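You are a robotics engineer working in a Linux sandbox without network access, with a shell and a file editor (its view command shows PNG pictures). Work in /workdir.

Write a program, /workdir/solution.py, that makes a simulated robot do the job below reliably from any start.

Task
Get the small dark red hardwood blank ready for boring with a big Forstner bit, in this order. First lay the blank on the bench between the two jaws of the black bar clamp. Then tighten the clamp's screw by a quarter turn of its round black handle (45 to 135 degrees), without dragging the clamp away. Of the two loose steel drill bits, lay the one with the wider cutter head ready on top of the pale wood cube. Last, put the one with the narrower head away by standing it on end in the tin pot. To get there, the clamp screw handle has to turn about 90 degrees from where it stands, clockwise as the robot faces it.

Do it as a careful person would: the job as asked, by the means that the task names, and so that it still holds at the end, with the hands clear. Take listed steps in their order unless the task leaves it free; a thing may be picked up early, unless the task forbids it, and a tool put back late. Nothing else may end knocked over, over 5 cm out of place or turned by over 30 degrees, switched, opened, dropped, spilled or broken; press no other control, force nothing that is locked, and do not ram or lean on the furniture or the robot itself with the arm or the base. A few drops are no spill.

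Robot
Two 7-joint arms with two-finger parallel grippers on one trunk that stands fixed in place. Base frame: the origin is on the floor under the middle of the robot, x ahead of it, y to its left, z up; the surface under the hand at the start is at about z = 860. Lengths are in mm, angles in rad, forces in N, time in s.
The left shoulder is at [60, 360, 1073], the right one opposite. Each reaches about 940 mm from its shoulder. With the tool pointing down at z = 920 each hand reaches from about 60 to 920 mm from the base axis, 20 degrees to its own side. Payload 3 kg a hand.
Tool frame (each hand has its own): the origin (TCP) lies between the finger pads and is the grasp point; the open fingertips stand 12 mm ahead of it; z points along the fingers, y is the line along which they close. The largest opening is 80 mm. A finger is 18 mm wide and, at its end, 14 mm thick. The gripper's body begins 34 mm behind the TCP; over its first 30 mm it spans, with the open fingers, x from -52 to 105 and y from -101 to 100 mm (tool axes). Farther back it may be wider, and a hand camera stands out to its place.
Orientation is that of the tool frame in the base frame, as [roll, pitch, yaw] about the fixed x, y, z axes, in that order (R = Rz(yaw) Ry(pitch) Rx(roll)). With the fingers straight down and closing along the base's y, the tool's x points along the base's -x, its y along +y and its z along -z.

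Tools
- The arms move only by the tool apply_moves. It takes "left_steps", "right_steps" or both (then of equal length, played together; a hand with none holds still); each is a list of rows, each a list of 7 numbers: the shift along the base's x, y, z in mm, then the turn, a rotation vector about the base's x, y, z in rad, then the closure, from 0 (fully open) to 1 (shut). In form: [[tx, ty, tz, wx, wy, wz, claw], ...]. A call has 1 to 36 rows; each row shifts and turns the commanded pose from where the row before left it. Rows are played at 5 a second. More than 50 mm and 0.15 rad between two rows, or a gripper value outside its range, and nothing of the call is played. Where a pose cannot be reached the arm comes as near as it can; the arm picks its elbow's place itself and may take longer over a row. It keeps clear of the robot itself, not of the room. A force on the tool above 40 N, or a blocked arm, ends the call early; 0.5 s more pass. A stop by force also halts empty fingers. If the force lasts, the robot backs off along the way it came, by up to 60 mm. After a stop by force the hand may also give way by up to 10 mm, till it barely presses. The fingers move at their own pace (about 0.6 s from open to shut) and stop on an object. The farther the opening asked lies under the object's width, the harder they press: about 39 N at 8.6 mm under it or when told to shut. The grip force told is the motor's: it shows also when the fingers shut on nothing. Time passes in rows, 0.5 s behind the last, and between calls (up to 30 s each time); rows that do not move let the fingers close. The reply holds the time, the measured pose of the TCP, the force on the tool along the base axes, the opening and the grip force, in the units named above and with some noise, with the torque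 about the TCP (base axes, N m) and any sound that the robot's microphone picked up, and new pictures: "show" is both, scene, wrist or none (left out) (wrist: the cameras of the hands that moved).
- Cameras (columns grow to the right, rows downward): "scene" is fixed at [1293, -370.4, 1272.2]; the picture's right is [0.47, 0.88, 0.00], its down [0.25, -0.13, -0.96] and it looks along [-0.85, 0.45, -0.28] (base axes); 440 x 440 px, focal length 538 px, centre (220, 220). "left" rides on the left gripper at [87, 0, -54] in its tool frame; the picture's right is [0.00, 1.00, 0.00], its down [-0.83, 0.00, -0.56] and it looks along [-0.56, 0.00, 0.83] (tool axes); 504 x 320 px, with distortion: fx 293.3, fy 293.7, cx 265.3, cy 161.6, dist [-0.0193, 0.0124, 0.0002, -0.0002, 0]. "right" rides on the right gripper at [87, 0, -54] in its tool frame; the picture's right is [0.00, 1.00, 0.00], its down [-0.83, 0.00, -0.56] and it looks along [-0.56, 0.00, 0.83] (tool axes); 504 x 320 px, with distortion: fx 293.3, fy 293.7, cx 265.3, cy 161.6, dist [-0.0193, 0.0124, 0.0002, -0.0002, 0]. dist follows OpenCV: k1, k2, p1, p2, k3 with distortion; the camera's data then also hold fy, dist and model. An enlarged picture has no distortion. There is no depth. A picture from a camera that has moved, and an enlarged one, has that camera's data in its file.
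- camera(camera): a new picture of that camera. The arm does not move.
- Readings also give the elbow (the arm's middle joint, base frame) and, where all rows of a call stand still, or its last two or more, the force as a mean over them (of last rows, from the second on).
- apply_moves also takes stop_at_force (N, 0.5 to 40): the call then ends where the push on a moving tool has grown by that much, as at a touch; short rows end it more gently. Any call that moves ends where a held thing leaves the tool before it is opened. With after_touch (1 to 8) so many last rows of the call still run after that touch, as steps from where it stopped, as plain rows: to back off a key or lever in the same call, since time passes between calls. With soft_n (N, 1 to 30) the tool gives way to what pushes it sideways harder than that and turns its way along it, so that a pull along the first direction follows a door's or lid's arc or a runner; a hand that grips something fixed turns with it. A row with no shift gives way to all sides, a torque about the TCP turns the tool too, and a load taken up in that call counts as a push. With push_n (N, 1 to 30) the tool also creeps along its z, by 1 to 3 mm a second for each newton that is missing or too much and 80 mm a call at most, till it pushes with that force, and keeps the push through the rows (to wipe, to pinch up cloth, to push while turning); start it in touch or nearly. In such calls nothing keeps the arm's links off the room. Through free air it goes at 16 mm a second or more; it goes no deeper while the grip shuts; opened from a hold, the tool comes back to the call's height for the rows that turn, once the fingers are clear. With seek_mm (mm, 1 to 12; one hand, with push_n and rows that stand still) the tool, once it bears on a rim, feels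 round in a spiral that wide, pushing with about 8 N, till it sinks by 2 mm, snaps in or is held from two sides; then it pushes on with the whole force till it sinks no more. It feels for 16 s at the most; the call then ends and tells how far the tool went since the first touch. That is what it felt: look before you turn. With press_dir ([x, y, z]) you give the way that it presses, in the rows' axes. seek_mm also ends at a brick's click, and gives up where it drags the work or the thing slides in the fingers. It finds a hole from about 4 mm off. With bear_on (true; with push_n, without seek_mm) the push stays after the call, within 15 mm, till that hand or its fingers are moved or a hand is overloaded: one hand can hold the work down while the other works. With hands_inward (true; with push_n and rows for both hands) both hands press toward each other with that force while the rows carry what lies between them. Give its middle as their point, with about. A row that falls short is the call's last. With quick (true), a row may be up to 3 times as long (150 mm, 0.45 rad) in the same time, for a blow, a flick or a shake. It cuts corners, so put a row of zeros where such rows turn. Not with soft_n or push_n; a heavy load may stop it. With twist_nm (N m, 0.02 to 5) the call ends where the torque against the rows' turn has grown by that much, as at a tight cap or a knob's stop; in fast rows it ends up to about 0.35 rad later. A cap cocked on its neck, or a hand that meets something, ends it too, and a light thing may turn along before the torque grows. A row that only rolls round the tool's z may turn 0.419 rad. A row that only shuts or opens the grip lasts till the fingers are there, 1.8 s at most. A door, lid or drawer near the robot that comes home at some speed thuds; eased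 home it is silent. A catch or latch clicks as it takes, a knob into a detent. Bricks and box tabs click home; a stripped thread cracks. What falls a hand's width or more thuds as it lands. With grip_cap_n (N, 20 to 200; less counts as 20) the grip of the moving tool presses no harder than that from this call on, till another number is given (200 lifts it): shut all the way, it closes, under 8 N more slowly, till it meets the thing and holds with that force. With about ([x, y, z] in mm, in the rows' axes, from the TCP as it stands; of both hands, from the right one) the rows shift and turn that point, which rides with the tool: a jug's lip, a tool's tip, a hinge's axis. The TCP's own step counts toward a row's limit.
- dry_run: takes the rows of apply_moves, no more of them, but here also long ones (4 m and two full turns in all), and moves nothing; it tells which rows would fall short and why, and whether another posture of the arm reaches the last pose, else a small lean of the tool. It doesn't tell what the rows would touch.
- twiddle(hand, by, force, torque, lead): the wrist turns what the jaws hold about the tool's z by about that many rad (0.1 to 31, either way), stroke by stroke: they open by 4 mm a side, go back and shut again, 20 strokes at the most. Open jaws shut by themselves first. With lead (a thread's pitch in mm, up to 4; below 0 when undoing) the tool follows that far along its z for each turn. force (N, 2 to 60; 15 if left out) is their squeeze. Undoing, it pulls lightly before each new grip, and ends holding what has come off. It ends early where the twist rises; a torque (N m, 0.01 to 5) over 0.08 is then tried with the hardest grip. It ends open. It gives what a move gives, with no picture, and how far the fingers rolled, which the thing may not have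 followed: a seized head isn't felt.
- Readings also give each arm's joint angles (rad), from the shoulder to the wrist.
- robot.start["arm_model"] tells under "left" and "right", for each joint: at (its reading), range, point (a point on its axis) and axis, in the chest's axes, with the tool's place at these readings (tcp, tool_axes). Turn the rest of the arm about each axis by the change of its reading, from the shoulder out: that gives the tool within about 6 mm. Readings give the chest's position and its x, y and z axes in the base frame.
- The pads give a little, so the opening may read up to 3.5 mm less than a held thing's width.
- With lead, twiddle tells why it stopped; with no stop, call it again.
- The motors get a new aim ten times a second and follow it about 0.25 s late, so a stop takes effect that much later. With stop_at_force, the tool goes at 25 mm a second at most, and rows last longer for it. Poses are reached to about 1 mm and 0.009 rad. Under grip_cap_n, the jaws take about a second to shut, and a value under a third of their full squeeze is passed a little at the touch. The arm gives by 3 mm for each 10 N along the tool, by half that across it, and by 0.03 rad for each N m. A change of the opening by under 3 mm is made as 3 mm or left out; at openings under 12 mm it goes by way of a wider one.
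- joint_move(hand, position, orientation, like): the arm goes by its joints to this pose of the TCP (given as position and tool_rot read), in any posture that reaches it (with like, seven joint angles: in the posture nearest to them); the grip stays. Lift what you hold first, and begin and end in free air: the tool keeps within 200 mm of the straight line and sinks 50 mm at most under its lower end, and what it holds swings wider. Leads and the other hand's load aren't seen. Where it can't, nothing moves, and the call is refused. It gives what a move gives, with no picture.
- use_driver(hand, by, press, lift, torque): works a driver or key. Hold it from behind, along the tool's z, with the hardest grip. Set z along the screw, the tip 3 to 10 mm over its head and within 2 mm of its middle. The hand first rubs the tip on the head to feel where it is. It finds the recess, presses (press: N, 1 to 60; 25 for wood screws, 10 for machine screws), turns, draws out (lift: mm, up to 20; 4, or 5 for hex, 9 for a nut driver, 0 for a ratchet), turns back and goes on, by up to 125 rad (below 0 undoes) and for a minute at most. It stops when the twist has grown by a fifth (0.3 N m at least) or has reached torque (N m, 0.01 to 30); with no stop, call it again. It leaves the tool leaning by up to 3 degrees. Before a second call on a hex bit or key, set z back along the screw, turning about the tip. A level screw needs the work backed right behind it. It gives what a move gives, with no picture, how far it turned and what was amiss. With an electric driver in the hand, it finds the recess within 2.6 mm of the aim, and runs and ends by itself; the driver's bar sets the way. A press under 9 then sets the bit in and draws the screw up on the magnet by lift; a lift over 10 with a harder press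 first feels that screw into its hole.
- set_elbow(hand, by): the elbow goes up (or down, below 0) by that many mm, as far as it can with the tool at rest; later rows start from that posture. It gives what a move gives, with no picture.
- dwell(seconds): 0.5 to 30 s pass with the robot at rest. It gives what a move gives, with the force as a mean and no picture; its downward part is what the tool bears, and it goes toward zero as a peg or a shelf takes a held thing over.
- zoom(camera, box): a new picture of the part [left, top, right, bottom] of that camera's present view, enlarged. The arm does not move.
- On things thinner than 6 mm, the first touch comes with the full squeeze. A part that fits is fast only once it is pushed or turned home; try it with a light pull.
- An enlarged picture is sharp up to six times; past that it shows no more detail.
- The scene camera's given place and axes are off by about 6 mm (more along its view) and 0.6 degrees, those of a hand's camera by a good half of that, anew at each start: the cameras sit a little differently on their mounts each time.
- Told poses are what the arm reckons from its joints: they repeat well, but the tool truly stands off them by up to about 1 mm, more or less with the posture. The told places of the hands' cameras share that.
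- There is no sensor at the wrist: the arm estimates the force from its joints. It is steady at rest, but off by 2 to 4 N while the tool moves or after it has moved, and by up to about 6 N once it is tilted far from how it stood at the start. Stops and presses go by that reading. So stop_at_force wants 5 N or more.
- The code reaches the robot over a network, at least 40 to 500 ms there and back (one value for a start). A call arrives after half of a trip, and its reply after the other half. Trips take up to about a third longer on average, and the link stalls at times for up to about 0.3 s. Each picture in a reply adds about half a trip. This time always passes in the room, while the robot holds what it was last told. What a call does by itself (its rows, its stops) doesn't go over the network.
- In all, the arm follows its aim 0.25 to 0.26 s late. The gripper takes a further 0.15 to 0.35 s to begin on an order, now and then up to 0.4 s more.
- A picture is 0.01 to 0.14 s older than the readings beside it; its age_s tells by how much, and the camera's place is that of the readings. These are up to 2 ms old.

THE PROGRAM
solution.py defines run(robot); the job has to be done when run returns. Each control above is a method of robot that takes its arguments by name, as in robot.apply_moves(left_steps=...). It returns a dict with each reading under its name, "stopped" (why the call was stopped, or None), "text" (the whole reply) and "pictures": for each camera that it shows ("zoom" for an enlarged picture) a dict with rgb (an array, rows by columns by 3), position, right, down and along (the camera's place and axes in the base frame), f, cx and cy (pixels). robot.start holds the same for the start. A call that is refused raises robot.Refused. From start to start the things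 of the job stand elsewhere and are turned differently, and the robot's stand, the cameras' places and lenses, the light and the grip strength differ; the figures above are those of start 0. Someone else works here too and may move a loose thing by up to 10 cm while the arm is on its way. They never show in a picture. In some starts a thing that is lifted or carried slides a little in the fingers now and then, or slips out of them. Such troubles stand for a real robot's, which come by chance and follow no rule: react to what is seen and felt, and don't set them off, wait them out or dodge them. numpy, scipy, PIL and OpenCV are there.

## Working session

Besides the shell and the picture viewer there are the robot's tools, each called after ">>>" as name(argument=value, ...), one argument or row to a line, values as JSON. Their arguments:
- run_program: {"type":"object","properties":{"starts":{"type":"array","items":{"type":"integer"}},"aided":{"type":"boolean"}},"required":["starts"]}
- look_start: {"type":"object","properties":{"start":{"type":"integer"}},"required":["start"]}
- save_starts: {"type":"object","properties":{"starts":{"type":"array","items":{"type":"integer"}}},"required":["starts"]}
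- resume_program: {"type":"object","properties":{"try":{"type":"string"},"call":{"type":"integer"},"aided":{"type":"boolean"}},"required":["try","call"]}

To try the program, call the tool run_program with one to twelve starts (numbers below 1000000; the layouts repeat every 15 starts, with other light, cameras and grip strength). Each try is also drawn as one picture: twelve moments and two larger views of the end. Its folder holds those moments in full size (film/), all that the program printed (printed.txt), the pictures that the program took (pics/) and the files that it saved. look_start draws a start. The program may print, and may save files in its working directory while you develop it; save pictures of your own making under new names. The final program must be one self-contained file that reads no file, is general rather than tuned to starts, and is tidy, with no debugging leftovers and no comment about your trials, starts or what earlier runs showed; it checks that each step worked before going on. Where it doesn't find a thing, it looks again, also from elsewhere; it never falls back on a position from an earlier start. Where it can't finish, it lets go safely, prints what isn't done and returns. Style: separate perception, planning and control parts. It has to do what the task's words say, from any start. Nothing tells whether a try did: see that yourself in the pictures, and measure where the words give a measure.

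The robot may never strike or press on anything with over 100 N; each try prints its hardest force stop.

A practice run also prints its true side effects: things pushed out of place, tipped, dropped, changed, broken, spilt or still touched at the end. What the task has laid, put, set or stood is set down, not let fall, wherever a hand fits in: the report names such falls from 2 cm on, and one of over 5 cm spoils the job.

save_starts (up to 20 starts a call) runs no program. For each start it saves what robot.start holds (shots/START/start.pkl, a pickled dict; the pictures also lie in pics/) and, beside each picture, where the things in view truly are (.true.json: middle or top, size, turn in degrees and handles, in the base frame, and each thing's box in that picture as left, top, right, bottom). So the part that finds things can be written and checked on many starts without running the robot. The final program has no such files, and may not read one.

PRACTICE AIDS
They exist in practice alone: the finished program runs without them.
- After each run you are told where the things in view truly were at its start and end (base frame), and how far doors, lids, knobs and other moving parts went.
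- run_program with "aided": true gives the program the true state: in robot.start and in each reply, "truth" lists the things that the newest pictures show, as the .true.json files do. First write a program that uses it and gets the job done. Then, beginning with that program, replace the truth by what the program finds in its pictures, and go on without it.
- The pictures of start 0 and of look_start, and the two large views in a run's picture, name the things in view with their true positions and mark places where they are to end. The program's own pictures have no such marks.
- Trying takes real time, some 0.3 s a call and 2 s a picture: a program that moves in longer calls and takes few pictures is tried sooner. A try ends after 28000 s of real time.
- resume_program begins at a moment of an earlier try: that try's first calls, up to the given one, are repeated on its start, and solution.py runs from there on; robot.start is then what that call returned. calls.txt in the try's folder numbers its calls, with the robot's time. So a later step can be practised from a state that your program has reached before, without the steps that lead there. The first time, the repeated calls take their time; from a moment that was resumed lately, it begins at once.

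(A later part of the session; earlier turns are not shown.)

```bash
cd /workdir && cat src/a_geometry.py src/b_perception.py
```

```text
"""Get the hardwood blank, the bar clamp and the two Forstner bits ready for boring.

The parts of this file: geometry (shapes of the hand and the things), perception (pictures
to poses), planning (poses to grasps and routes) and control (moving, checking, retrying).
Lengths are in mm and angles in rad; a pose is a 4 x 4 matrix in the base frame.
"""
import copy
import itertools
from collections import namedtuple
from functools import lru_cache, partial
from operator import itemgetter

import cv2
import numpy as np
from scipy.optimize import least_squares
from scipy.spatial import ConvexHull
from scipy.spatial.transform import Rotation

# ======================================================================================
# Geometry
# ======================================================================================

DEG = np.pi / 180
UP = np.array([0.0, 0.0, 1.0])
FINGERS_DOWN = np.diag([-1.0, 1.0, -1.0, 1.0])
inv = np.linalg.inv
norm = np.linalg.norm


def turn(vector):
    return Rotation.from_rotvec(vector).as_matrix()


def pose_of(position, rotation):
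    pose = np.eye(4)
    pose[:3, :3], pose[:3, 3] = rotation, position
    return pose


def frame(position=(0, 0, 0), yaw=0.0, pitch=0.0, roll=0.0):
    """A pose that is turned about z, then about its own x, then about its own y."""
    return pose_of(position, Rotation.from_euler("ZXY", [yaw, roll, pitch]).as_matrix())


def tool_frame(position=(0, 0, 0), yaw=0.0, pitch=0.0, roll=0.0):
    """A tool pose, fingers down. The camera looks toward `yaw`; `pitch` lifts the camera."""
    return frame(position, yaw, pitch, roll) @ FINGERS_DOWN


def shifted(pose, shift):
    return pose_of(pose[:3, 3] + shift, pose[:3, :3])


def place_points(pose, points):
    return np.asarray(points, float) @ pose[:3, :3].T + pose[:3, 3]


def yaw_of(pose):
    return np.arctan2(pose[1, 0], pose[0, 0])


def wrapped(angle, period=2 * np.pi):
    return (angle + period / 2) % period - period / 2


def step_between(start, end):
    """The shift and the rotation vector that lead from one pose to another."""
    return end[:3, 3] - start[:3, 3], Rotation.from_matrix(end[:3, :3] @ start[:3, :3].T).as_rotvec()


def distance(first, second):
    """How far apart two poses are across the bench."""
    return norm((first - second)[:2, 3])


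def strides(start, end, length, angle):
    """Equal steps (shift, rotation vector) from one pose to another, none over `length` or `angle`."""
    shift, rotation = step_between(start, end)
    count = int(np.ceil(max(norm(shift) / length, norm(rotation) / angle) - 0.01))
    return [np.r_[shift, rotation] / count for _ in range(count)]


# A solid is convex and given by its corners; a shape is a list of solids.

def taper(z0, section0, z1, section1):
    """The solid between two rectangles (x0, x1, y0, y1) at two heights."""
    return np.array([(x, y, z) for z, s in ((z0, section0), (z1, section1))
                     for x in s[:2] for y in s[2:]], float)


def box(x0, x1, y0, y1, z0, z1):
    return taper(z0, (x0, x1, y0, y1), z1, (x0, x1, y0, y1))


def prism(outline, z0, z1):
    return np.array([(x, y, z) for z in (z0, z1) for x, y in outline], float)


def circle(radius, count):
    angles = np.arange(count) * 2 * np.pi / count
    return radius * np.column_stack([np.cos(angles), np.sin(angles)])


def rod(x0, x1, radius0, radius1, height=0.0):
    """A cylinder or cone along x."""
    return np.array([(x, y, z + height) for x, radius in ((x0, radius0), (x1, radius1))
                     for y, z in circle(radius, 16)])


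BLANK, CLAMP, CUBE, POT, PRESS = "blank", "clamp", "cube", "pot", "drill press"
WIDE_BIT, NARROW_BIT = "wide bit", "narrow bit"

BENCH = 860.0
BLANK_SIZE = (56.0, 22.0, 21.0)
CUBE_SIDE, CUBE_HEIGHT = 76.5, 65.5
POT_RADIUS, POT_HEIGHT = 36.0, 100.0
SCREW_HEIGHT, HANDLE_RADIUS = 14.0, 13.2
HANDLE_GRIP_X, HANDLE_PLAIN_X, HANDLE_STUDS_X = -184.0, (-185, -168), (-164, -131)

# A bit's frame lies in the middle of its axis, with x from the head to the shank's end.
Bit = namedtuple("Bit", "radius front back")
BITS = {WIDE_BIT: Bit(17.5, -43.5, -29.5), NARROW_BIT: Bit(10.0, -43.5, -34.5)}
SHANK_RADIUS, SHANK_END, NECK_LENGTH = 5.0, 45.5, 8.0


def bit_shape(bit):
    neck_end = bit.back + NECK_LENGTH
    return [rod(bit.front, bit.back, bit.radius, bit.radius),
            rod(bit.back, neck_end, 7.5, SHANK_RADIUS),
            rod(neck_end, SHANK_END, SHANK_RADIUS, SHANK_RADIUS)]


# The clamp's frame lies on the bench midway between the jaws, with x along the screw.
CLAMP_BLACK = [rod(-203, -124, HANDLE_RADIUS, 12.2, SCREW_HEIGHT),      # handle
               rod(-94, -71, 10, 10, SCREW_HEIGHT),                     # nut
               prism([(-92, 5), (-73, 5), (-72, 44), (-98, 44)], 5, 25),  # sliding jaw
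               box(-103, -69, 44, 88, 2, 30),
               box(-186, 15, 56, 75, 13, 19),                           # bar
               box(56, 88, 43, 88, 2, 30),                              # fixed jaw
               prism([(57, -18), (67, -18), (86, 43), (57, 43)], 3, 25)]
CLAMP_BRIGHT = [rod(-124, -58, 4.5, 4.5, SCREW_HEIGHT),                 # screw
                rod(-58, -51, 11, 11, SCREW_HEIGHT),                    # pad
                box(-115, -110, 30, 78, 4, 28),                         # release tab
                box(15, 56, 56, 75, 13, 19),                            # label
                box(50, 68, -24, 13, 0, 27)]                            # cap of the fixed jaw

# The drill press's frame lies on the bench under the front of its foot, with x into the machine.
PRESS_PARTS = [box(0, 330, -102, 102, 0, 35),                           # foot
               box(0, 205, -131, 131, 115, 162),                        # table
               box(85, 400, -60, 60, 0, 400),                           # chuck and column
               box(30, 450, -130, 90, 360, 700)]                        # head and feed lever

# The other frames lie in the middle of the underside.
SHAPES = {
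    BLANK: [box(-BLANK_SIZE[0] / 2, BLANK_SIZE[0] / 2, -BLANK_SIZE[1] / 2, BLANK_SIZE[1] / 2,
                0, BLANK_SIZE[2])],
    CLAMP: CLAMP_BLACK + CLAMP_BRIGHT,
    CUBE: [box(-CUBE_SIDE / 2, CUBE_SIDE / 2, -CUBE_SIDE / 2, CUBE_SIDE / 2, 0, CUBE_HEIGHT)],
    POT: [prism(circle(POT_RADIUS, 24), 0, POT_HEIGHT)],
    PRESS: PRESS_PARTS,
    WIDE_BIT: bit_shape(BITS[WIDE_BIT]),
    NARROW_BIT: bit_shape(BITS[NARROW_BIT]),
}


def resting(kind, x, y, yaw, level=BENCH):
    """The pose of a thing that rests on a surface at the height `level`."""
    if kind not in BITS:
        return frame((x, y, level), yaw)
    bit = BITS[kind]
    slope = (bit.radius - SHANK_RADIUS) / (SHANK_END - bit.back)
    return frame((x, y, level + SHANK_RADIUS + slope * SHANK_END), yaw, pitch=np.arctan(slope))


def solids_of(kind, pose):
    return [place_points(pose, solid) for solid in SHAPES[kind]]


FULL_OPENING = 80.0
FINGERTIP = 12.0
CAMERA_IN_TOOL = pose_of((87, 0, -54), np.column_stack(
    [(0, 1, 0), (-np.cos(34.25 * DEG), 0, -np.sin(34.25 * DEG)), (-np.sin(34.25 * DEG), 0, np.cos(34.25 * DEG))]))
HAND_BODY = [taper(-34, (-18, 18, -98, 98), -46, (-22, 22, -102, 102)),
             taper(-46, (-22, 22, -102, 102), -112, (-31, 31, -98, 98)),
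             box(-175, -112, -75, 75, -75, 75)[:, ::-1],                # wrist
             box(-53, -29, -17, 17, -85, -43),
             taper(-47, (86, 97, -22, 22), -70, (73, 111, -22, 22)),    # camera and its bracket
             taper(-70, (70, 111, -22, 22), -100, (25, 85, -22, 22))]


def finger_shape(opening):
    y = opening / 2
    finger = [box(-9, 9, y, y + 14, -6, FINGERTIP),
              taper(-6, (-9, 9, y + 7, y + 16), -24, (-11, 11, y + 15, y + 25)),
              box(-11, 11, y + 10, y + 25, -34, -23)]
    return finger + [solid * (1, -1, 1) for solid in finger]


# ======================================================================================
# Perception
# ======================================================================================

def blur(image, sigma):
    return cv2.GaussianBlur(image, (0, 0), sigma)


def square(side):
    return np.ones((2 * round((side - 1) / 2) + 1,) * 2, np.uint8)


def thin(image, width):
    """What is left of an image's bright parts without those that are wider than `width`."""
    return cv2.morphologyEx(image, cv2.MORPH_TOPHAT, square(width))


def bridged(image, width):
    """The image with its dark gaps of up to this width filled."""
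    return cv2.morphologyEx(image, cv2.MORPH_CLOSE, square(width))


def ramp(values, low, high):
    """0 at `low`, 1 at `high` and beyond."""
    return np.clip((values - low) / (high - low), 0, 1)


def weighted_blur(image, weight, sigma, fallback=0.0):
    """The local mean of an image over the pixels that have weight."""
    total = blur(weight, sigma) + 0.02
    if image.ndim == 3:
        weight, total = weight[..., None], total[..., None]
    return (blur(image * weight, sigma) + 0.02 * fallback) / total


def tones_of(rgb):
    """How much lighter, redder and bluer than the bench around it each pixel is.

    These are differences of logarithms, so exposure and colour cast drop out.
    """
    red, green, blue = cv2.split(np.log(blur(rgb.astype(np.float32), 0.6) + 10))
    tones = np.dstack([(red + green + blue) / 3, red - green, blue - green])
    bright = tones[..., 0] >= np.percentile(tones[..., 0], 40)
    warmth = red - blue
    bench = usual = np.median(tones[bright & (warmth >= np.percentile(warmth[bright], 25))], axis=0)
    for _ in range(3):
        likeness = np.exp(-(((tones - bench) / np.float32([0.3, 0.06, 0.08])) ** 2).sum(axis=2))
        bench = weighted_blur(tones, likeness, 25, usual)
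    return tones - bench


def painted(outlines, shape):
    """An image that is 1 inside the convex hulls of these sets of pixels."""
    image = np.zeros(shape, np.uint8)
    for outline in outlines:
        corners = np.round(np.clip(outline, -2e4, 2e4) * 16).astype(np.int32)
        cv2.fillConvexPoly(image, cv2.convexHull(corners), 255, cv2.LINE_8, 4)
    return image.astype(np.float32) / 255


class Patch:
    """A square piece of a level plane, laid out as an image: columns along x, rows along y."""

    def __init__(self, centre, reach, pixel):
        self.centre, self.pixel = np.asarray(centre, float), pixel
        self.half = int(np.ceil(reach / pixel))
        self.shape = (2 * self.half + 1,) * 2

    def points(self, pixels=None):
        if pixels is None:
            pixels = np.dstack(np.indices(self.shape)[::-1])
        offsets = (np.asarray(pixels, float) - self.half) * self.pixel
        return self.centre + offsets @ np.eye(2, 3)

    def pixels(self, points):
        return (points - self.centre)[..., :2] / self.pixel + self.half


class View:
    """A picture of a hand's camera; `hand` holds the solids of the hand and its load."""

    def __init__(self, picture, mount, hand):
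        axes = np.column_stack([picture[name] for name in ("right", "down", "along")])
        self.told = pose_of(picture["position"], axes)
        self.camera = self.told @ mount
        self.focal = np.array([picture["f"], picture.get("fy", picture["f"])])
        self.centre = np.array([picture["cx"], picture["cy"]]) - 0.5
        self.distortion = picture.get("dist", (0, 0))[:2]
        self.tones = tones_of(picture["rgb"])
        self.clear = self.outside(hand, 8)

    def outside(self, solids, margin):
        """An image that is 1 at more than `margin` pixels from these solids."""
        ahead = [solid for solid in solids if place_points(inv(self.camera), solid)[:, 2].min() > 0]
        covered = painted([self.project(solid) for solid in ahead], self.tones.shape[:2])
        return 1 - cv2.dilate(covered, square(2 * margin + 1))

    def without(self, solids):
        """This view with the places of these solids blanked out."""
        view = copy.copy(self)
        view.clear = self.clear * self.outside(solids, 3)
        return view

    def project(self, points):
        local = place_points(inv(self.camera), points)
        slope = local[..., :2] / np.maximum(local[..., 2:], 1e-3)
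        spread = np.minimum((slope ** 2).sum(axis=-1, keepdims=True), 1.5)
        k1, k2 = self.distortion
        return slope * (1 + k1 * spread + k2 * spread ** 2) * self.focal + self.centre

    def sample(self, points):
        """The tones at an image of points, and whether the picture shows each of them."""
        pixels = np.clip(self.project(points), -99, 9999).astype(np.float32)
        return (cv2.remap(self.tones, pixels, None, cv2.INTER_LINEAR, borderMode=cv2.BORDER_REPLICATE),
                cv2.remap(self.clear, pixels, None, cv2.INTER_NEAREST))

    def cast(self, points, height):
        """Where the lines of sight through these points meet the level plane at `height`."""
        eye = self.camera[:3, 3]
        rays = points - eye
        return eye + rays * (height - eye[2]) / np.minimum(rays[..., 2:], -1)


# Finding a camera's true mount

WORK_AREA = Patch((720, 120, BENCH), 460, 1.5)
CLUTTER_AREA = Patch(WORK_AREA.centre + 6 * UP, 460, 2.0)


def bench_marks(view):
    """The fine pattern of the bench (grain, stains, flat things) as seen from above."""
    tones, shown = view.sample(WORK_AREA.points())
    flat = cv2.erode(shown * (tones[..., 0] > -0.45), square(5))
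    grey = tones[..., 0] - tones[..., 1]
    detail = blur(grey, 0.7) - weighted_blur(grey, flat, 4)
    return np.tanh(detail / 0.04) * flat, flat


def matching_spots(first, second, half=14, reach=11):
    """Pairs of bench points at which two views show the same piece of the pattern."""
    (marks0, flat0), (marks1, flat1) = first, second
    both = cv2.blur(flat0 * flat1, (2 * half + 1,) * 2)
    wide = half + reach
    for row, column in itertools.product(range(wide, len(both) - wide, half), repeat=2):
        if both[row, column] < 0.75:
            continue
        scores = cv2.matchTemplate(marks1[row - wide:row + wide + 1, column - wide:column + wide + 1],
                                   marks0[row - half:row + half + 1, column - half:column + half + 1],
                                   cv2.TM_CCOEFF_NORMED)
        score, (down, across) = summit(scores)
        if score > 0.5 and max(abs(down - reach), abs(across - reach)) < reach - 1:
            yield WORK_AREA.points([(column, row), (column + across - reach, row + down - reach)])


def summit(scores):
    """The highest score and its index, refined between the samples."""
    index = np.array(np.unravel_index(np.argmax(scores), scores.shape))
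    top, refined = scores[tuple(index)], index.astype(float)
    for axis, step in enumerate(np.eye(scores.ndim, dtype=int)):
        if 0 < index[axis] < scores.shape[axis] - 1:
            before, after = scores[tuple(index - step)], scores[tuple(index + step)]
            refined[axis] += (after - before) / (2 * (2 * top - before - after) + 1e-9)
    return float(top), refined


def fitted_mount(views):
    """How a camera truly sits against its told pose, such that its views of the bench agree."""
    marks = [bench_marks(view) for view in views]
    sightings = []
    for i, j in itertools.combinations(range(len(views)), 2):
        spots = np.array(list(matching_spots(marks[i], marks[j]))).reshape(-1, 2, 3)
        sightings.append([(views[k].told, place_points(inv(views[k].camera), spots[:, side]))
                          for side, k in enumerate((i, j))])

    def mount_of(values):
        return pose_of(3.0 * values[:3], turn(0.35 * DEG * values[3:]))

    def on_bench(camera, rays):
        rays = rays @ camera[:3, :3].T
        return camera[:2, 3] + rays[:, :2] * (BENCH - camera[2, 3]) / rays[:, 2:]

    def misfits(values):
        mount = mount_of(values)
        gaps = [np.subtract(*[on_bench(told @ mount, rays) for told, rays in pair]) for pair in sightings]
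        return np.concatenate([0.5 * values, *[gap.ravel() for gap in gaps]])

    values = np.zeros(6)
    for scale in (3.0, 0.7):
        values = least_squares(misfits, values, loss="cauchy", f_scale=scale).x
    return mount_of(values)


# Finding the things. Each of these cues rates an image of tones from 0 to 1.

def dark(tones, pixel):
    return ramp(-tones[..., 0], 0.2, 0.9)


def grey(tones, pixel):
    return ramp(tones[..., 2], 0.05, 0.3) * ramp(tones[..., 1], -0.4, -0.25)


def black(tones, pixel):
    return ramp(-tones[..., 0], 0.2, 0.6) * ramp(tones[..., 2], 0.03, 0.2)


def dark_red(tones, pixel):
    """Red rather than orange, even where gloss washes it out toward grey."""
    return ramp(tones[..., 1] + tones[..., 2] / 2, 0.06, 0.18) * ramp(tones[..., 2], -0.2, -0.05)


def end_grain(tones, pixel):
    """Pale wood with growth rings: thin lines that are redder and darker than what is between."""
    light, red, blue = cv2.split(tones)
    pale = ramp(light, -0.6, -0.35) * ramp(-blue, -0.15, -0.08) * ramp(blue, -0.3, -0.15)
    lines = thin(blur(red - blue / 2 - light / 4, 0.6 / pixel), 5 / pixel)
    lines = blur(np.minimum(lines, 0.06) * pale, 1.5 / pixel)
    return ramp(bridged(lines, 9 / pixel), 0.011, 0.024)


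def pine(tones, pixel):
    """End grain, or the orange of the faces along the grain."""
    orange = ramp(tones[..., 1] - tones[..., 2], 0.12, 0.3) * ramp(-tones[..., 2], 0.03, 0.12)
    return np.maximum(end_grain(tones, pixel), orange)


def steel_head(tones, pixel):
    """Polished steel is grey where it mirrors the room and dark where it mirrors the bench."""
    steel = np.maximum(grey(tones, pixel), ramp(-tones[..., 0], 0.25, 0.75))
    dark_on_pale = ramp(-tones[..., 0], 0.1, 0.6)
    return np.maximum(thin(steel, 40 / pixel), thin(dark_on_pale, 40 / pixel) * grey(tones, pixel))


def steel_shank(tones, pixel):
    """A thin grey streak on wood, or a thin dark one on something grey."""
    greyness = grey(tones, pixel)
    streak = np.maximum(thin(greyness, 14 / pixel), ramp(thin(-tones[..., 0], 14 / pixel), 0.15, 0.5) * greyness)
    return bridged(streak, 4 / pixel)


def unlike_bench(tones, pixel):
    return ramp(norm(tones / np.float32([1.0, 0.3, 0.5]), axis=-1), 0.35, 1.2)


def bit_layers(bit):
    return [(steel_head, [rod(bit.front, bit.back, bit.radius, bit.radius)], 0.5),
            (steel_shank, [rod(bit.front + 6, SHANK_END, 3.5, 3.5)], 0.5)]


# A thing is sought in a level plane at `height`, as layers of (cue, solids, weight). It looks
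# the same after a turn by `period`, and `least` is the likeness from which it counts as found.
Looks = namedtuple("Looks", "height period pixel least layers")
LOOKS = {
    BLANK: Looks(12, np.pi, 2.0, 0.55, [(dark_red, SHAPES[BLANK], 1)]),
    CLAMP: Looks(16, 2 * np.pi, 3.0, 0.45, [(black, CLAMP_BLACK, 0.4), (grey, CLAMP_BLACK + CLAMP_BRIGHT[2:], 0.6)]),
    CUBE: Looks(CUBE_HEIGHT, np.pi / 2, 1.25, 0.47, [(end_grain, [SHAPES[CUBE][0][4:]], 0.5), (pine, SHAPES[CUBE], 0.5)]),
    POT: Looks(POT_HEIGHT, 0, 2.0, 0.5, [(grey, [SHAPES[POT][0][24:]], 0.6), (black, [SHAPES[POT][0][24:]], 0.4)]),
    WIDE_BIT: Looks(12, 2 * np.pi, 1.5, 0.38, bit_layers(BITS[WIDE_BIT])),
    NARROW_BIT: Looks(8, 2 * np.pi, 1.5, 0.38, bit_layers(BITS[NARROW_BIT])),
}
LEAST_SHARE = 0.35      # of a thing has to be in view
SURE = 0.17             # above the least likeness, a find counts wherever it is


def fused_cues(views, patch, cues):
    """Each cue's mean over the views on this patch, smoothly filled in where none shows it."""
    points = patch.points()
    samples = [view.sample(points) for view in views]
    count = sum(shown for _, shown in samples)
    seen = np.minimum(count, 1)
    maps = {}
    for cue in cues:
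        mean = sum(cue(tones, patch.pixel) * shown for tones, shown in samples) / np.maximum(count, 1)
        maps[cue] = np.where(seen > 0, mean, weighted_blur(mean, seen, 5 / patch.pixel))
    return maps, seen


def silhouette(solids, pose, patch, view=None):
    """The solids as a view shows them on the patch, or else as seen from straight above."""
    outlines = [place_points(pose, solid) for solid in solids]
    if view is not None:
        outlines = [view.cast(outline, patch.centre[2]) for outline in outlines]
    finer = 3
    image = painted([patch.pixels(outline) * finer + 1 for outline in outlines], np.multiply(patch.shape, finer))
    return cv2.resize(image, patch.shape, interpolation=cv2.INTER_AREA)


def radius_of(kind):
    return max(norm(solid[:, :2], axis=1).max() for _, solids, _ in LOOKS[kind].layers for solid in solids)


def match(views, kind, centre, reach, yaws, pixel, perspective):
    """Scores of the thing resting within `reach` of `centre`, by yaw, row and column.

    A score is the contrast of the cues across the thing's outline: 1 at best, 0 on plain bench.
    """
    looks, radius = LOOKS[kind], radius_of(kind)
    band = max(radius / 12, 5) if not perspective else 4
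    stencil = Patch(centre + UP * looks.height, radius + 4 * band + 10 * perspective, pixel)
    places = Patch(centre, reach, pixel)
    area = Patch(stencil.centre, (stencil.half + places.half - 0.01) * pixel, pixel)
    maps, _ = fused_cues(views, area, {cue for cue, _, _ in looks.layers})
    scores = np.zeros((len(yaws), *places.shape), np.float32)
    for score, yaw in zip(scores, yaws):
        pose = resting(kind, *centre[:2], yaw, centre[2])
        for cue, solids, weight in looks.layers:
            shape = np.mean([silhouette(solids, pose, stencil, view) for view in (views if perspective else [None])],
                            axis=0)
            edges = shape - blur(shape, band / pixel)
            score += cv2.matchTemplate(maps[cue], edges, cv2.TM_CCORR) * (weight / (edges * shape).sum())
    return scores, places


def refined(views, kind, pose, level=BENCH):
    """The pose that fits the views best in the neighbourhood of `pose`."""
    pixel, reach = LOOKS[kind].pixel / 2, 10.0
    step = 2.5 * pixel / radius_of(kind)
    turns = np.arange(-3, 4) * step if LOOKS[kind].period else np.zeros(1)
    for _ in range(3):
        centre = np.array([*pose[:2, 3], level])
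        scores, places = match(views, kind, centre, reach, yaw_of(pose) + turns, pixel, True)
        index, row, column = summit(scores)[1]
        spot, change = places.points((column, row)), turns[0] + index * step
        pose = resting(kind, *spot[:2], yaw_of(pose) + change, level)
        if norm(spot - centre) < reach / 2 and abs(change) < 2 * step:
            break
    return pose


def candidates(views, kind, centre, reach, count=3):
    """The few best (score, pose) pairs for a thing that rests within `reach` of `centre`."""
    looks = LOOKS[kind]
    steps = max(1, int(looks.period * radius_of(kind) / (3 * max(looks.pixel, 1.5))))
    yaws = np.arange(steps) * looks.period / steps
    scores, places = match(views, kind, centre, reach, yaws, looks.pixel, False)
    best, spots = scores.max(axis=0), places.points()
    for _ in range(count):
        row, column = np.unravel_index(np.argmax(best), best.shape)
        x, y, level = spots[row, column]
        yield best[row, column], resting(kind, x, y, yaws[np.argmax(scores[:, row, column])], level)
        best[norm(spots - spots[row, column], axis=2) < 30] = 0


def likeness(views, kind, pose, level=BENCH):
    """How well the cues agree with the thing at this pose, and the share of it that is in view."""
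    looks = LOOKS[kind]
    patch = Patch((*pose[:2, 3], level + looks.height), radius_of(kind) + 25, looks.pixel / 2)
    maps, seen = fused_cues(views, patch, {cue for cue, _, _ in looks.layers})
    agreement, share = 1.0, 1.0
    for cue, solids, weight in looks.layers:
        shape = blur(np.mean([silhouette(solids, pose, patch, view) for view in views], axis=0), 1 / patch.pixel)
        share = min(share, (shape * seen).sum() / (shape.sum() + 1e-6))
        near = (cv2.distanceTransform(np.uint8(shape < 0.5), cv2.DIST_L2, 3) * patch.pixel < 10) & (seen > 0)
        if near.sum() < 20:
            return 0.0, 0.0
        (expected, shared), (_, observed) = np.cov(shape[near], maps[cue][near])
        agreement *= (max(shared, 0) / np.sqrt(expected * max(observed, 0.15 * expected) + 1e-9)) ** weight
    return agreement, share


def head_breadth(views, kind, pose, level=BENCH):
    """How much steel there is beside a bit's head, in the part that only the wide head fills."""
    patch = Patch((*pose[:2, 3], level + LOOKS[kind].height), 80, 0.75)
    maps, seen = fused_cues(views, patch, [steel_head])
    wide = BITS[WIDE_BIT]
    outer, inner = (np.mean([silhouette([solid], pose, patch, view) for view in views], axis=0) for solid in
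                    (rod(wide.front + 2, wide.back - 2, 16.5, 16.5), rod(wide.front - 9, wide.back + 9, 12, 12)))
    wings = np.maximum(outer - inner, 0) * seen
    return (wings * maps[steel_head]).sum() / (wings.sum() + 1e-6)


def rated(views, kind, guess, level):
    """The best pose near a guess, and by how much it passes the least likeness."""
    pose = refined(views, kind, guess, level)
    agreement, share = likeness(views, kind, pose, level)
    other_bit = kind in BITS and (head_breadth(views, kind, pose, level) > 0.13) != (kind == WIDE_BIT)
    return (-1.0 if other_bit or share < LEAST_SHARE else agreement - LOOKS[kind].least), pose


def find(views, kind, centre, reach, expected=None):
    """The pose of a thing that rests within `reach` of the point `centre`, or None.

    It takes less evidence to find a thing at its `expected` pose than anywhere else.
    """
    fits = []
    if expected is not None:
        margin, pose = rated(views, kind, expected, centre[2])
        if margin > SURE:
            return pose
        if margin > 0 and distance(pose, expected) < 12:
            fits.append((margin, pose))
    found = list(candidates(views, kind, centre, reach))
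    elsewhere = [rated(views, kind, pose, centre[2]) for score, pose in found if score > found[0][0] / 2]
    fits += [fit for fit in elsewhere if fit[0] > SURE]
    return max(fits, key=lambda fit: fit[0])[1] if fits else None


def find_press(view):
    """The drill press by its foot: a black rectangle of the right width that faces the camera."""
    width = np.ptp(PRESS_PARTS[0][:, 1])
    patch = Patch(WORK_AREA.centre + 12 * UP, 560, 2.0)
    maps, seen = fused_cues([view], patch, [black])
    blobs = cv2.morphologyEx(bridged(np.uint8(maps[black] * seen > 0.4), 7), cv2.MORPH_OPEN, square(15))
    best, least = None, 30.0
    for contour in cv2.findContours(blobs, cv2.RETR_EXTERNAL, cv2.CHAIN_APPROX_SIMPLE)[0]:
        rectangle = cv2.minAreaRect(contour)
        corners = patch.points(cv2.boxPoints(rectangle))
        middles = (corners + np.roll(corners, 1, axis=0)) / 2
        front = np.argmin(middles @ view.camera[:3, 2])
        misfit = abs(norm(corners[front] - corners[front - 1]) - width)
        if misfit < least and cv2.contourArea(contour) > 0.75 * np.prod(rectangle[1]):
            inward = middles[front - 2] - middles[front]
            best, least = resting(PRESS, *middles[front, :2], np.arctan2(inward[1], inward[0])), misfit
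    return best


def clutter_in(views):
    """How unlike the bare bench each place of the work area looks, and whether it is in view."""
    maps, seen = fused_cues(views, CLUTTER_AREA, [unlike_bench])
    return maps[unlike_bench], seen


def stud_angle(view, clamp):
    """The turn of the clamp's handle by its four rows of studs, and how clearly they show."""
    angles = np.arange(-58, 59, 2) * DEG

    def lightness(first, last):
        points = [[(x, -HANDLE_RADIUS * np.sin(a), SCREW_HEIGHT + HANDLE_RADIUS * np.cos(a)) for a in angles]
                  for x in np.arange(first, last)]
        return view.sample(place_points(clamp, points))[0][..., 0].mean(axis=0)

    profile = lightness(*HANDLE_STUDS_X) - lightness(*HANDLE_PLAIN_X)
    turns = np.arange(90) * DEG
    combs = np.exp(-(wrapped(angles - turns[:, None], np.pi / 2) / (14 * DEG)) ** 2)
    fits = np.array([np.corrcoef(comb, profile)[0, 1] for comb in combs])
    return turns[np.argmax(fits)], fits.max()


def rim_offset(view, pot):
    """How far the pot's rim, a thin bright line, is from where it should be; infinite if none shows."""
    lines = blur(ramp(thin(view.tones[..., 0], 9), 0.05, 0.3), 0.8) * view.clear
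    shifts = np.array(list(itertools.product(range(-24, 25, 2), range(-24, 25, 2), np.arange(-3, 3.1, 0.5))))
    rim = place_points(pot, prism(circle(POT_RADIUS - 0.7, 48), 0, POT_HEIGHT)[48:])
    pixels = np.clip(view.project(rim + shifts[:, None]), -99, 9999).astype(np.float32)
    scores = cv2.remap(lines, pixels, None, cv2.INTER_LINEAR).mean(axis=1)
    return norm(shifts[np.argmax(scores)]) if scores.max() > 0.22 else np.inf


def detail_in_pot(view, pot):
    """The area of fine light and dark detail in the pot's mouth; the bare inside has none."""
    patch = Patch(pot[:3, 3] + UP * POT_HEIGHT, POT_RADIUS + 5, 0.5)
    tones, shown = view.sample(patch.points())
    inside = norm(patch.points() - patch.centre, axis=2) < POT_RADIUS - 4
    light = blur(tones[..., 0], 1)
    detail = np.minimum(*[blur(thin(sign * light, 12), 3) for sign in (1, -1)])
    return (ramp(detail, 0.05, 0.15) * inside * shown).sum() * patch.pixel ** 2
```

```bash
cd /workdir && cat src/c_planning.py
```

```text
# ======================================================================================
# Planning
# ======================================================================================

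SIDE = {"left": 1, "right": -1}
ARM_LENGTH = 719.0              # from the shoulder to the wrist, stretched
ROLL_MIDDLE, ROLL_RANGE = -0.785, 2.86      # of the last joint
REST_POSTURE = [0.0, -0.9, 0.0, 2.49, 0.0, 1.55, 0.0]
CRUISE = POT_HEIGHT + 14        # above this nothing loose stands on the bench
CLUTTER_HEIGHT = 17.0           # of pens and such; only the fingers go below it
LEAST_GAP, TIP_GAP = 3.0, 2.0   # kept from the things, and by the fingertips from the bench
LET_GO = 9.0                    # how much wider than a thing the fingers open to release it
STROKE = 11.5 * DEG             # the hand rolls by this much to either side on the handle
HANDLE_OPENING = 36.0

Grasp = namedtuple("Grasp", "pose width opening cost")      # pose: in the thing's frame
Load = namedtuple("Load", "kind hold width")                # hold: its pose in the tool's frame
Way = namedtuple("Way", "cost poses joints")                # joints: the posture at its end
Plan = namedtuple("Plan", "cost arm grasp place")
by_cost = itemgetter(0)


def workable(options):
    """Those of the (cost, ...) tuples that can be done, best first."""
    return sorted((option for option in options if np.isfinite(option[0])), key=by_cost)


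def crowding(gap):
    return np.inf if gap < LEAST_GAP else max(0, 16 - gap) / 3


def surface_points(solids, spacing):
    """Points all over the faces of six-sided solids."""
    clouds = []
    for solid in solids:
        corners = solid.reshape(2, 2, 2, 3)
        lengths = [norm(np.diff(corners, axis=axis), axis=-1).max() for axis in range(3)]
        ramps = [np.linspace(0, 1, int(np.ceil(length / spacing)) + 1) for length in lengths]
        cloud = np.einsum("ai,bj,ck,ijkd->abcd", *[np.column_stack([1 - t, t]) for t in ramps], corners)
        on_face = np.ones(cloud.shape[:3], bool)
        on_face[1:-1, 1:-1, 1:-1] = False
        clouds.append(cloud[on_face])
    return np.vstack(clouds)


@lru_cache(maxsize=None)
def finger_points(opening):
    return surface_points(finger_shape(opening), 5.0)


BODY_POINTS = surface_points(HAND_BODY, 12.0)
ROUGH_HAND = surface_points(HAND_BODY + finger_shape(FULL_OPENING), 45.0)
FACES = {kind: [np.unique(ConvexHull(solid).equations.round(4), axis=0) for solid in shape]
         for kind, shape in SHAPES.items()}
HEIGHT = {kind: np.vstack(shape)[:, 2].max() for kind, shape in SHAPES.items()}


def lowest(pose, points):
    return (points @ pose[2, :3]).min() + pose[2, 3]


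def hover(tool, load=None):
    """This pose, raised until the hand and its load clear everything loose."""
    points = np.vstack([BODY_POINTS, finger_points(FULL_OPENING / 2), *(solids_of(*load[:2]) if load else ())])
    return shifted(tool, UP * max(0, BENCH + CRUISE - lowest(tool, points)))


def aimed(tool, point, away, aside=0.0):
    """The tool turned as given and put where its camera has `point` that far ahead."""
    return shifted(tool, point - place_points(tool @ CAMERA_IN_TOOL, (aside, 0, away)))


class Arm:
    """An arm's kinematics, from the robot's description of itself, and its present state."""

    def __init__(self, side, start):
        model = start["arm_model"][side]
        chest = pose_of(start["chest position"], np.transpose(start["chest axes"]))
        self.side, self.sign = side, SIDE[side]
        self.described_at, self.limits = np.array(model["at"]), np.transpose(model["range"])
        self.axes = model["axis"] / norm(model["axis"], axis=1, keepdims=True) @ chest[:3, :3].T
        self.pivots = place_points(chest, model["point"])
        self.tool = chest @ pose_of(model["tcp"], np.transpose(model["tool_axes"]))
        self.shoulder, elbow, wrist = self.pivots[[0, 3, 4]]
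        forearm = self.axes[4] * np.sign(self.axes[4] @ (elbow - wrist))
        balls = [(3, elbow + across * self.axes[3], 65) for across in (-55, 55)]
        balls += [(4, wrist + along * forearm, 60) for along in range(0, 351, 50)]
        balls += [(4, wrist + along * forearm - 75 * self.sign * self.axes[5], 45) for along in range(0, 201, 50)]
        self.ball_links, self.ball_centres, self.ball_radii = map(np.array, zip(*balls))
        self.note(start)

    def note(self, reply):
        rotation = Rotation.from_euler("xyz", reply[f"{self.side}_tool_rot"]).as_matrix()
        self.pose = pose_of(reply[f"{self.side}_position"], rotation)
        self.joints = np.array(reply[f"{self.side}_joint angles"])

    def links(self, joints):
        """How each link has moved from the posture in which the arm is described."""
        rotations = turn(self.axes * (joints - self.described_at)[:, None])
        moves = [pose_of(pivot - rotation @ pivot, rotation) for rotation, pivot in zip(rotations, self.pivots)]
        return np.array(list(itertools.accumulate(moves, np.matmul)))

    def toward(self, joints, goal):
        """The nearest posture that brings the tool to a goal close by, and how far off it was."""
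        links = self.links(joints)
        tool = links[-1] @ self.tool
        axes = np.einsum("nij,nj->ni", links[:, :3, :3], self.axes)
        pivots = np.einsum("nij,nj->ni", links[:, :3, :3], self.pivots) + links[:, :3, 3]
        jacobian = np.hstack([np.cross(axes, tool[:3, 3] - pivots) / 1000, axes]).T
        shift, rotation = step_between(tool, goal)
        change = jacobian.T @ np.linalg.solve(jacobian @ jacobian.T + 4e-4 * np.eye(6), np.r_[shift / 1000, rotation])
        return np.clip(joints + change, *self.limits), norm(shift) + 200 * norm(rotation)

    def postures(self, joints, poses):
        """The postures in which the arm follows these tool poses, or None if it falls short."""
        track = [joints]
        for start, end in zip(poses, poses[1:]):
            for step in strides(start, end, 25, 0.08):
                start = pose_of(start[:3, 3] + step[:3], turn(step[3:]) @ start[:3, :3])
                track.append(self.toward(track[-1], start)[0])
            for _ in range(12):
                track[-1], miss = self.toward(track[-1], end)
                if miss < 5:
                    break
            else:
                return None
        return np.array(track)

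    def bulk(self, joints):
        """The centres of the balls that enclose the elbow and the forearm, and the tool's pose."""
        links = self.links(joints)
        centres = np.einsum("nij,nj->ni", links[self.ball_links, :3, :3], self.ball_centres)
        return centres + links[self.ball_links, :3, 3], links[-1] @ self.tool

    def swing_and_yaw(self, pose):
        """Split the tool's turn into its lean and a yaw, counted the way the last joint goes."""
        axis = np.cross(-UP, pose[:3, 2])
        swing = axis * np.arccos(np.clip(-pose[2, 2], -1, 1)) / max(norm(axis), 1e-9)
        yaw = yaw_of(turn(-swing) @ pose[:3, :3] @ FINGERS_DOWN[:3, :3])
        outward = pose[:3, 3] - self.shoulder
        middle = np.arctan2(outward[1], outward[0]) + self.sign * ROLL_MIDDLE
        roll = wrapped(yaw - middle)
        return swing, middle + roll, roll

    def strain(self, pose):
        """A quick cost for being near the arm's limits; infinite where the pose is out of reach."""
        flange = pose[:3, 3] - 207 * pose[:3, 2]
        inward = self.shoulder - flange
        inward -= pose[:3, 2] * (inward @ pose[:3, 2])
        spare_reach = ARM_LENGTH - norm(flange + 88 * inward / norm(inward) - self.shoulder)
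        spare_roll = ROLL_RANGE - abs(self.swing_and_yaw(pose)[2])
        if spare_reach < -4 or spare_roll < 0:
            return np.inf
        return max(0, 40 - spare_reach) / 20 + 4 * max(0, 0.5 - spare_roll) - spare_reach / 2000

    def route(self, start, end, load):
        """Poses that lead up from `start`, across above the things, and to `end`."""
        first, last = hover(start, load), hover(end, load)
        (swing0, yaw0, _), (swing1, yaw1, _) = self.swing_and_yaw(first), self.swing_and_yaw(last)
        count = 1 + int((abs(yaw1 - yaw0) + norm(swing1 - swing0)) / 0.4)
        across = [hover(pose_of(first[:3, 3] + t * (last - first)[:3, 3],
                                turn(swing0 + t * (swing1 - swing0))
                                @ tool_frame(yaw=yaw0 + t * (yaw1 - yaw0))[:3, :3]), load)
                  for t in np.arange(1, count) / count]
        return [first, *across, last, end]

    def park_pose(self):
        return tool_frame((340, 390 * self.sign, 1200))

    def lookouts(self):
        """Tool poses from which the camera sees the work area, each turned differently."""
        sights = [(0, 15, 560, 35 + 75 * self.sign, 440),
                  (-90 * self.sign, 12, 650, 35 + 35 * self.sign, 330),
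                  (180 - 11 * self.sign, 34, 810, 55 + 95 * self.sign, 430)]
        return [aimed(tool_frame(yaw=yaw * DEG, pitch=pitch * DEG), np.array([x, y, BENCH]), away)
                for yaw, pitch, x, y, away in sights]

    def viewpoints(self, point, away, yaw, pitches, load=None, aside=0.0):
        """(cost, tool pose) pairs for a look at `point`, best at this yaw and the first pitch."""
        options = []
        for swivel, (rank, pitch) in itertools.product(np.arange(-5, 7) * 30 * DEG, enumerate(pitches)):
            tool = hover(aimed(tool_frame(yaw=yaw + swivel, pitch=pitch * DEG), point, away, aside), load)
            options.append((self.strain(tool) + 2 * abs(swivel) + rank / 2, tool))
        return workable(options)


PRESS_LOOKOUT = tool_frame((630, 190, 1160), 78 * DEG, -10 * DEG)


class Layout:
    """What is known of the bench: the poses of the things, the drill press and the clutter."""

    def __init__(self):
        self.things = {}
        self.press = None
        self.clutter = np.full(CLUTTER_AREA.shape, 0.3, np.float32)
        self.failed_grips = []

    def solids(self, skip=()):
        loose = [solid for kind, pose in self.things.items() if kind not in skip for solid in solids_of(kind, pose)]
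        return loose + ([] if self.press is None else solids_of(PRESS, self.press))

    def press_gap(self, points, radii=0.0):
        if self.press is None:
            return np.inf
        local = place_points(inv(self.press), points)
        return min((norm(local - np.clip(local, part.min(axis=0), part.max(axis=0)), axis=-1) - radii).min()
                   for part in PRESS_PARTS)

    def gap(self, points, skip=(), radius=0.0):
        """How far balls around these points stay from the loose things that are not skipped."""
        least = 40.0
        for kind, pose in self.things.items():
            near = points[points[:, 2] - radius < pose[2, 3] + HEIGHT[kind] + 40]
            if kind not in skip and len(near):
                local = place_points(inv(pose), near)
                least = min(least, *[(local @ f[:, :3].T + f[:, 3]).max(axis=1).min() - radius for f in FACES[kind]])
        return least

    def hand_gap(self, tool, opening, skip=(), between=None):
        """The room around the hand at this pose; `between` is the thing in its fingers."""
        fingers = place_points(tool, finger_points(opening))
        body = place_points(tool, BODY_POINTS)
        if fingers[:, 2].min() < BENCH + TIP_GAP - 0.01 or body[:, 2].min() < BENCH + CLUTTER_HEIGHT:
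            return 0.0
        return min(self.gap(body, skip), self.gap(fingers, (*skip, between)), self.press_gap(body))

    def clutter_at(self, points):
        pixels = CLUTTER_AREA.pixels(points).reshape(1, -1, 2).astype(np.float32)
        return cv2.remap(self.clutter, pixels, None, cv2.INTER_LINEAR, borderValue=1.0).ravel()

    def pick_cost(self, kind, grasp):
        """A cost for tight room, for clutter under the fingertips and for trying the same again."""
        tool = self.things[kind] @ grasp.pose
        across = np.arange(grasp.width / 2 + 5, grasp.opening / 2 + 17, 2)
        tips = [(x, side * y, FINGERTIP) for x in range(-11, 12, 2) for y in across for side in (1, -1)]
        cluttered = np.sort(self.clutter_at(place_points(tool, tips)))[-30:].mean()
        repeats = sum(distance(tool, failed) < 8 and norm(step_between(tool, failed)[1]) < 0.6
                      for failed in self.failed_grips)
        return crowding(self.hand_gap(tool, grasp.opening, between=kind)) + 5 * cluttered ** 2 + 4 * repeats

    def rated_way(self, arm, joints, poses):
        """The way through these poses, with a cost for how near the arm comes to things and limits."""
        track = arm.postures(joints, poses)
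        if track is None:
            return Way(np.inf, poses[1:], joints)
        centres, tools = map(np.array, zip(*[arm.bulk(posture) for posture in track[::-2]]))
        hand = np.vstack([place_points(tool, ROUGH_HAND) for tool in tools])
        gap = min(self.press_gap(centres, arm.ball_radii) - 5, self.press_gap(hand) - 10,
                  self.gap(centres.reshape(-1, 3), radius=50), centres[..., 2].min() - BENCH - 90)
        spare = min((track - arm.limits[0]).min(), (arm.limits[1] - track).min())
        return Way(crowding(gap) + 20 * max(0, 0.15 - spare), poses[1:], track[-1])

    def way(self, arm, goal, load=None, after=None):
        """The way to a goal from where the arm is, or from the end of the way `after`."""
        start, joints = (after.poses[-1], after.joints) if after else (arm.pose, arm.joints)
        direct = self.rated_way(arm, joints, [start, *arm.route(start, goal, load)])
        if direct.cost < 1:
            return direct
        middle = tool_frame((480, 130 * arm.sign, 1130))
        detour = self.rated_way(arm, joints, [start, *arm.route(start, middle, load), *arm.route(middle, goal, load)])
        return detour._replace(cost=detour.cost + 0.5) if detour.cost + 0.5 < direct.cost else direct

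    def best_way(self, arm, goals, load=None, after=None):
        """The best way to one of these (cost, pose) goals, sorted by cost; None if there is none."""
        best = Way(np.inf, None, None)
        for cost, goal in goals[:12]:
            if cost < best.cost:
                way = self.way(arm, goal, load, after)
                best = min(best, way._replace(cost=way.cost + cost), key=by_cost)
        return best if best.poses else None


def blank_grasps():
    """Across the blank's width, or else end to end."""
    length, width, _ = BLANK_SIZE
    ways = [(yaw, along, width, opening, abs(along) / 10 + (44 - opening) / 12)
            for yaw in (0, np.pi) for along in (0, -12, 12) for opening in (44, 34)]
    ways += [(yaw, 0, length, 74, 3.0) for yaw in (np.pi / 2, -np.pi / 2)]
    for (yaw, along, size, opening, cost), pitch in itertools.product(ways, (0, 15, -12, 30)):
        tool = tool_frame((along, 0, 0), yaw, pitch * DEG)
        tool = shifted(tool, UP * (5 - lowest(tool, finger_points(opening))))
        yield Grasp(tool, size, opening, cost + abs(pitch) / 20)


def bit_grasps(kind):
    """On the shank, best near the head where the weight is, or else on the head."""
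    bit = BITS[kind]
    level = frame(pitch=np.arcsin(resting(kind, 0, 0, 0)[2, 0]))
    spots = [(bit.back + along, 2 * SHANK_RADIUS, 30, (along - 18) / 12) for along in (18, 28, 38)]
    spots.append(((bit.front + bit.back) / 2, 2 * bit.radius, 2 * bit.radius + 18, 2.0))
    for (along, width, opening, cost), yaw, pitch, roll, depth in itertools.product(
            spots, (0, np.pi), (0, 15, 30), (0, 12, -12, 24, -24), (3.5, 6, 8.5)):
        tool = level @ tool_frame((0, 0, 0), yaw, pitch * DEG, roll * DEG)
        yield Grasp(shifted(tool, (along, 0, 0) - depth * tool[:3, 2]), width, opening,
                    cost + pitch / 20 + abs(roll) / 15 + depth / 4)


def upending_grasps():
    """On the narrow bit's head, leaning so far back that the hand can stand the bit up."""
    bit = BITS[NARROW_BIT]
    head = np.array([(bit.front + bit.back) / 2, 0, 0])
    for pitch, roll in itertools.product((34, 28, 40, 22), (0, 5, -5)):
        tool = tool_frame((0, 0, 0), np.pi, pitch * DEG, roll * DEG)
        for depth in np.arange(6, 10, 0.25):
            grasp = shifted(tool, head - tool[:3, :3] @ (0.5, 0, depth))
            if lowest(resting(NARROW_BIT, 0, 0, 0, 0) @ grasp, finger_points(36)) >= TIP_GAP:
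                yield Grasp(grasp, 2 * bit.radius, 36, abs(pitch - 34) / 3 + abs(roll) / 4)
                break


def clamp_places(layout, load):
    """(cost, tool pose) pairs that lay the held blank between the jaws."""
    for quarter, aside in itertools.product(range(4), (0, -8)):
        yield (2.0 * (quarter % 2) + abs(aside) / 8,
               layout.things[CLAMP] @ frame((0, aside, 0), quarter * np.pi / 2) @ inv(load.hold))


def cube_places(layout, load):
    """The same for laying the held wide bit along a diagonal of the cube's top."""
    for quarter in range(4):
        yaw = (quarter + 0.5) * np.pi / 2
        bit = resting(WIDE_BIT, 4 * np.cos(yaw), 4 * np.sin(yaw), yaw, CUBE_HEIGHT)
        yield 0.0, layout.things[CUBE] @ bit @ inv(load.hold)


def pot_places(layout, load):
    """The same with the held narrow bit upright and the fingertips in the pot's mouth."""
    for yaw in np.arange(0, 2 * np.pi, 7.5 * DEG):
        tool = frame(yaw=yaw, pitch=np.pi / 2) @ inv(load.hold)
        lean = np.arccos(-tool[2, 2])
        over_rim = 9 * np.sin(lean) - 11.5 * np.cos(lean) + 2
        yield 0.0, pose_of(layout.things[POT][:3, 3] + UP * (POT_HEIGHT + over_rim), tool[:3, :3])


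def free_places(layout, load):
    """The same for laying the held thing on the emptiest parts of the bench."""
    spots = Patch((700, 60, BENCH), 200, 25.0).points().reshape(-1, 3)
    around = Patch((0, 0, 0), 65, 5.0).points().reshape(-1, 3)
    costs = [(20 * layout.clutter_at(spot + around).mean() + crowding(layout.gap(spot + around)), spot)
             for spot in spots]
    for (cost, spot), yaw in itertools.product(workable(costs)[:3], np.arange(8) * np.pi / 4):
        yield cost, resting(load.kind, *spot[:2], yaw) @ inv(load.hold)


def handy_places(arms, layout, load):
    """Free places for the narrow bit from which one of the arms can take it to the pot."""
    grasp = next(upending_grasps())
    upended = Load(NARROW_BIT, inv(grasp.pose), grasp.width)
    able = [arm for arm in arms if place_options(layout, arm, ERRANDS[NARROW_BIT], upended)]
    for cost, place in free_places(layout, load):
        tool = place @ load.hold @ grasp.pose
        room = crowding(layout.hand_gap(tool, grasp.opening, (NARROW_BIT,)))
        yield cost + 2 * (room + min((arm.strain(tool) for arm in able), default=np.inf)), place


# To carry a thing to one of `places(layout, load)`, which are on or in the target.
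Errand = namedtuple("Errand", "kind target grasps places")
ERRANDS = {BLANK: Errand(BLANK, CLAMP, list(blank_grasps()), clamp_places),
           WIDE_BIT: Errand(WIDE_BIT, CUBE, list(bit_grasps(WIDE_BIT)), cube_places),
           NARROW_BIT: Errand(NARROW_BIT, POT, list(upending_grasps()), pot_places)}


def place_options(layout, arm, errand, load):
    """The (cost, tool pose) pairs at which this arm can put its load, best first."""
    skip = (errand.kind, POT) if errand.target == POT else (errand.kind,)
    options = workable((cost + arm.strain(place) + arm.strain(hover(place)) / 2, place)
                       for cost, place in errand.places(layout, load))
    return workable((cost + crowding(layout.hand_gap(place, load.width + LET_GO, skip)), place)
                    for cost, place in options)


def best_plan(layout, arms, errand):
    """The arm, the grasp and the place that suit an errand best, or None."""
    pose = layout.things[errand.kind]
    grasps = workable((grasp.cost + layout.pick_cost(errand.kind, grasp), grasp) for grasp in errand.grasps)
    best = Plan(np.inf, None, None, None)
    for arm in arms:
        for cost, grasp in workable((cost + arm.strain(pose @ grasp.pose), grasp) for cost, grasp in grasps)[:8]:
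            load = Load(errand.kind, inv(grasp.pose), grasp.width)
            places = place_options(layout, arm, errand, load) if cost < best.cost else []
            if not places or cost + places[0][0] >= best.cost:
                continue
            pick = layout.way(arm, pose @ grasp.pose)
            carry = np.isfinite(pick.cost) and layout.best_way(arm, places[::1 + len(places) // 12], load, pick)
            if carry and cost + pick.cost + carry.cost < best.cost:
                best = Plan(cost + pick.cost + carry.cost, arm, grasp, carry.poses[-1])
    return best if best.arm else None


def handle_pose(clamp, grip, roll):
    """The tool astride the clamp's handle, turned as `grip` and rolled about the screw's axis."""
    tool = clamp @ frame((HANDLE_GRIP_X, 0, SCREW_HEIGHT), roll=roll) @ grip
    return shifted(tool, -8 * tool[:3, 2])


def handle_grips(layout, arms):
    """(cost, arm, grip) for working the handle, best first."""
    options = []
    for arm, yaw, pitch in itertools.product(arms, (0, np.pi), (0, 12 * DEG)):
        grip = tool_frame(yaw=yaw, pitch=pitch)
        ends = [handle_pose(layout.things[CLAMP], grip, roll) for roll in (-STROKE, STROKE)]
        cost = yaw / 3 + 5 * pitch + sum(
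            arm.strain(tool) + crowding(layout.hand_gap(tool, HANDLE_OPENING, between=CLAMP)) for tool in ends)
        if np.isfinite(cost):
            options.append((cost + layout.way(arm, ends[0]).cost, arm, grip))
    return workable(options)


def has_arrived(layout, errand):
    """Whether the thing is known to be where the errand takes it."""
    if not {errand.kind, errand.target} <= layout.things.keys():
        return False
    x, y, z = place_points(inv(layout.things[errand.target]), layout.things[errand.kind][:3, 3])
    if errand.target == CLAMP:
        return abs(x) < 28 and abs(y) < 22
    return np.hypot(x, y) < 25 and z > HEIGHT[errand.target] / 2
```

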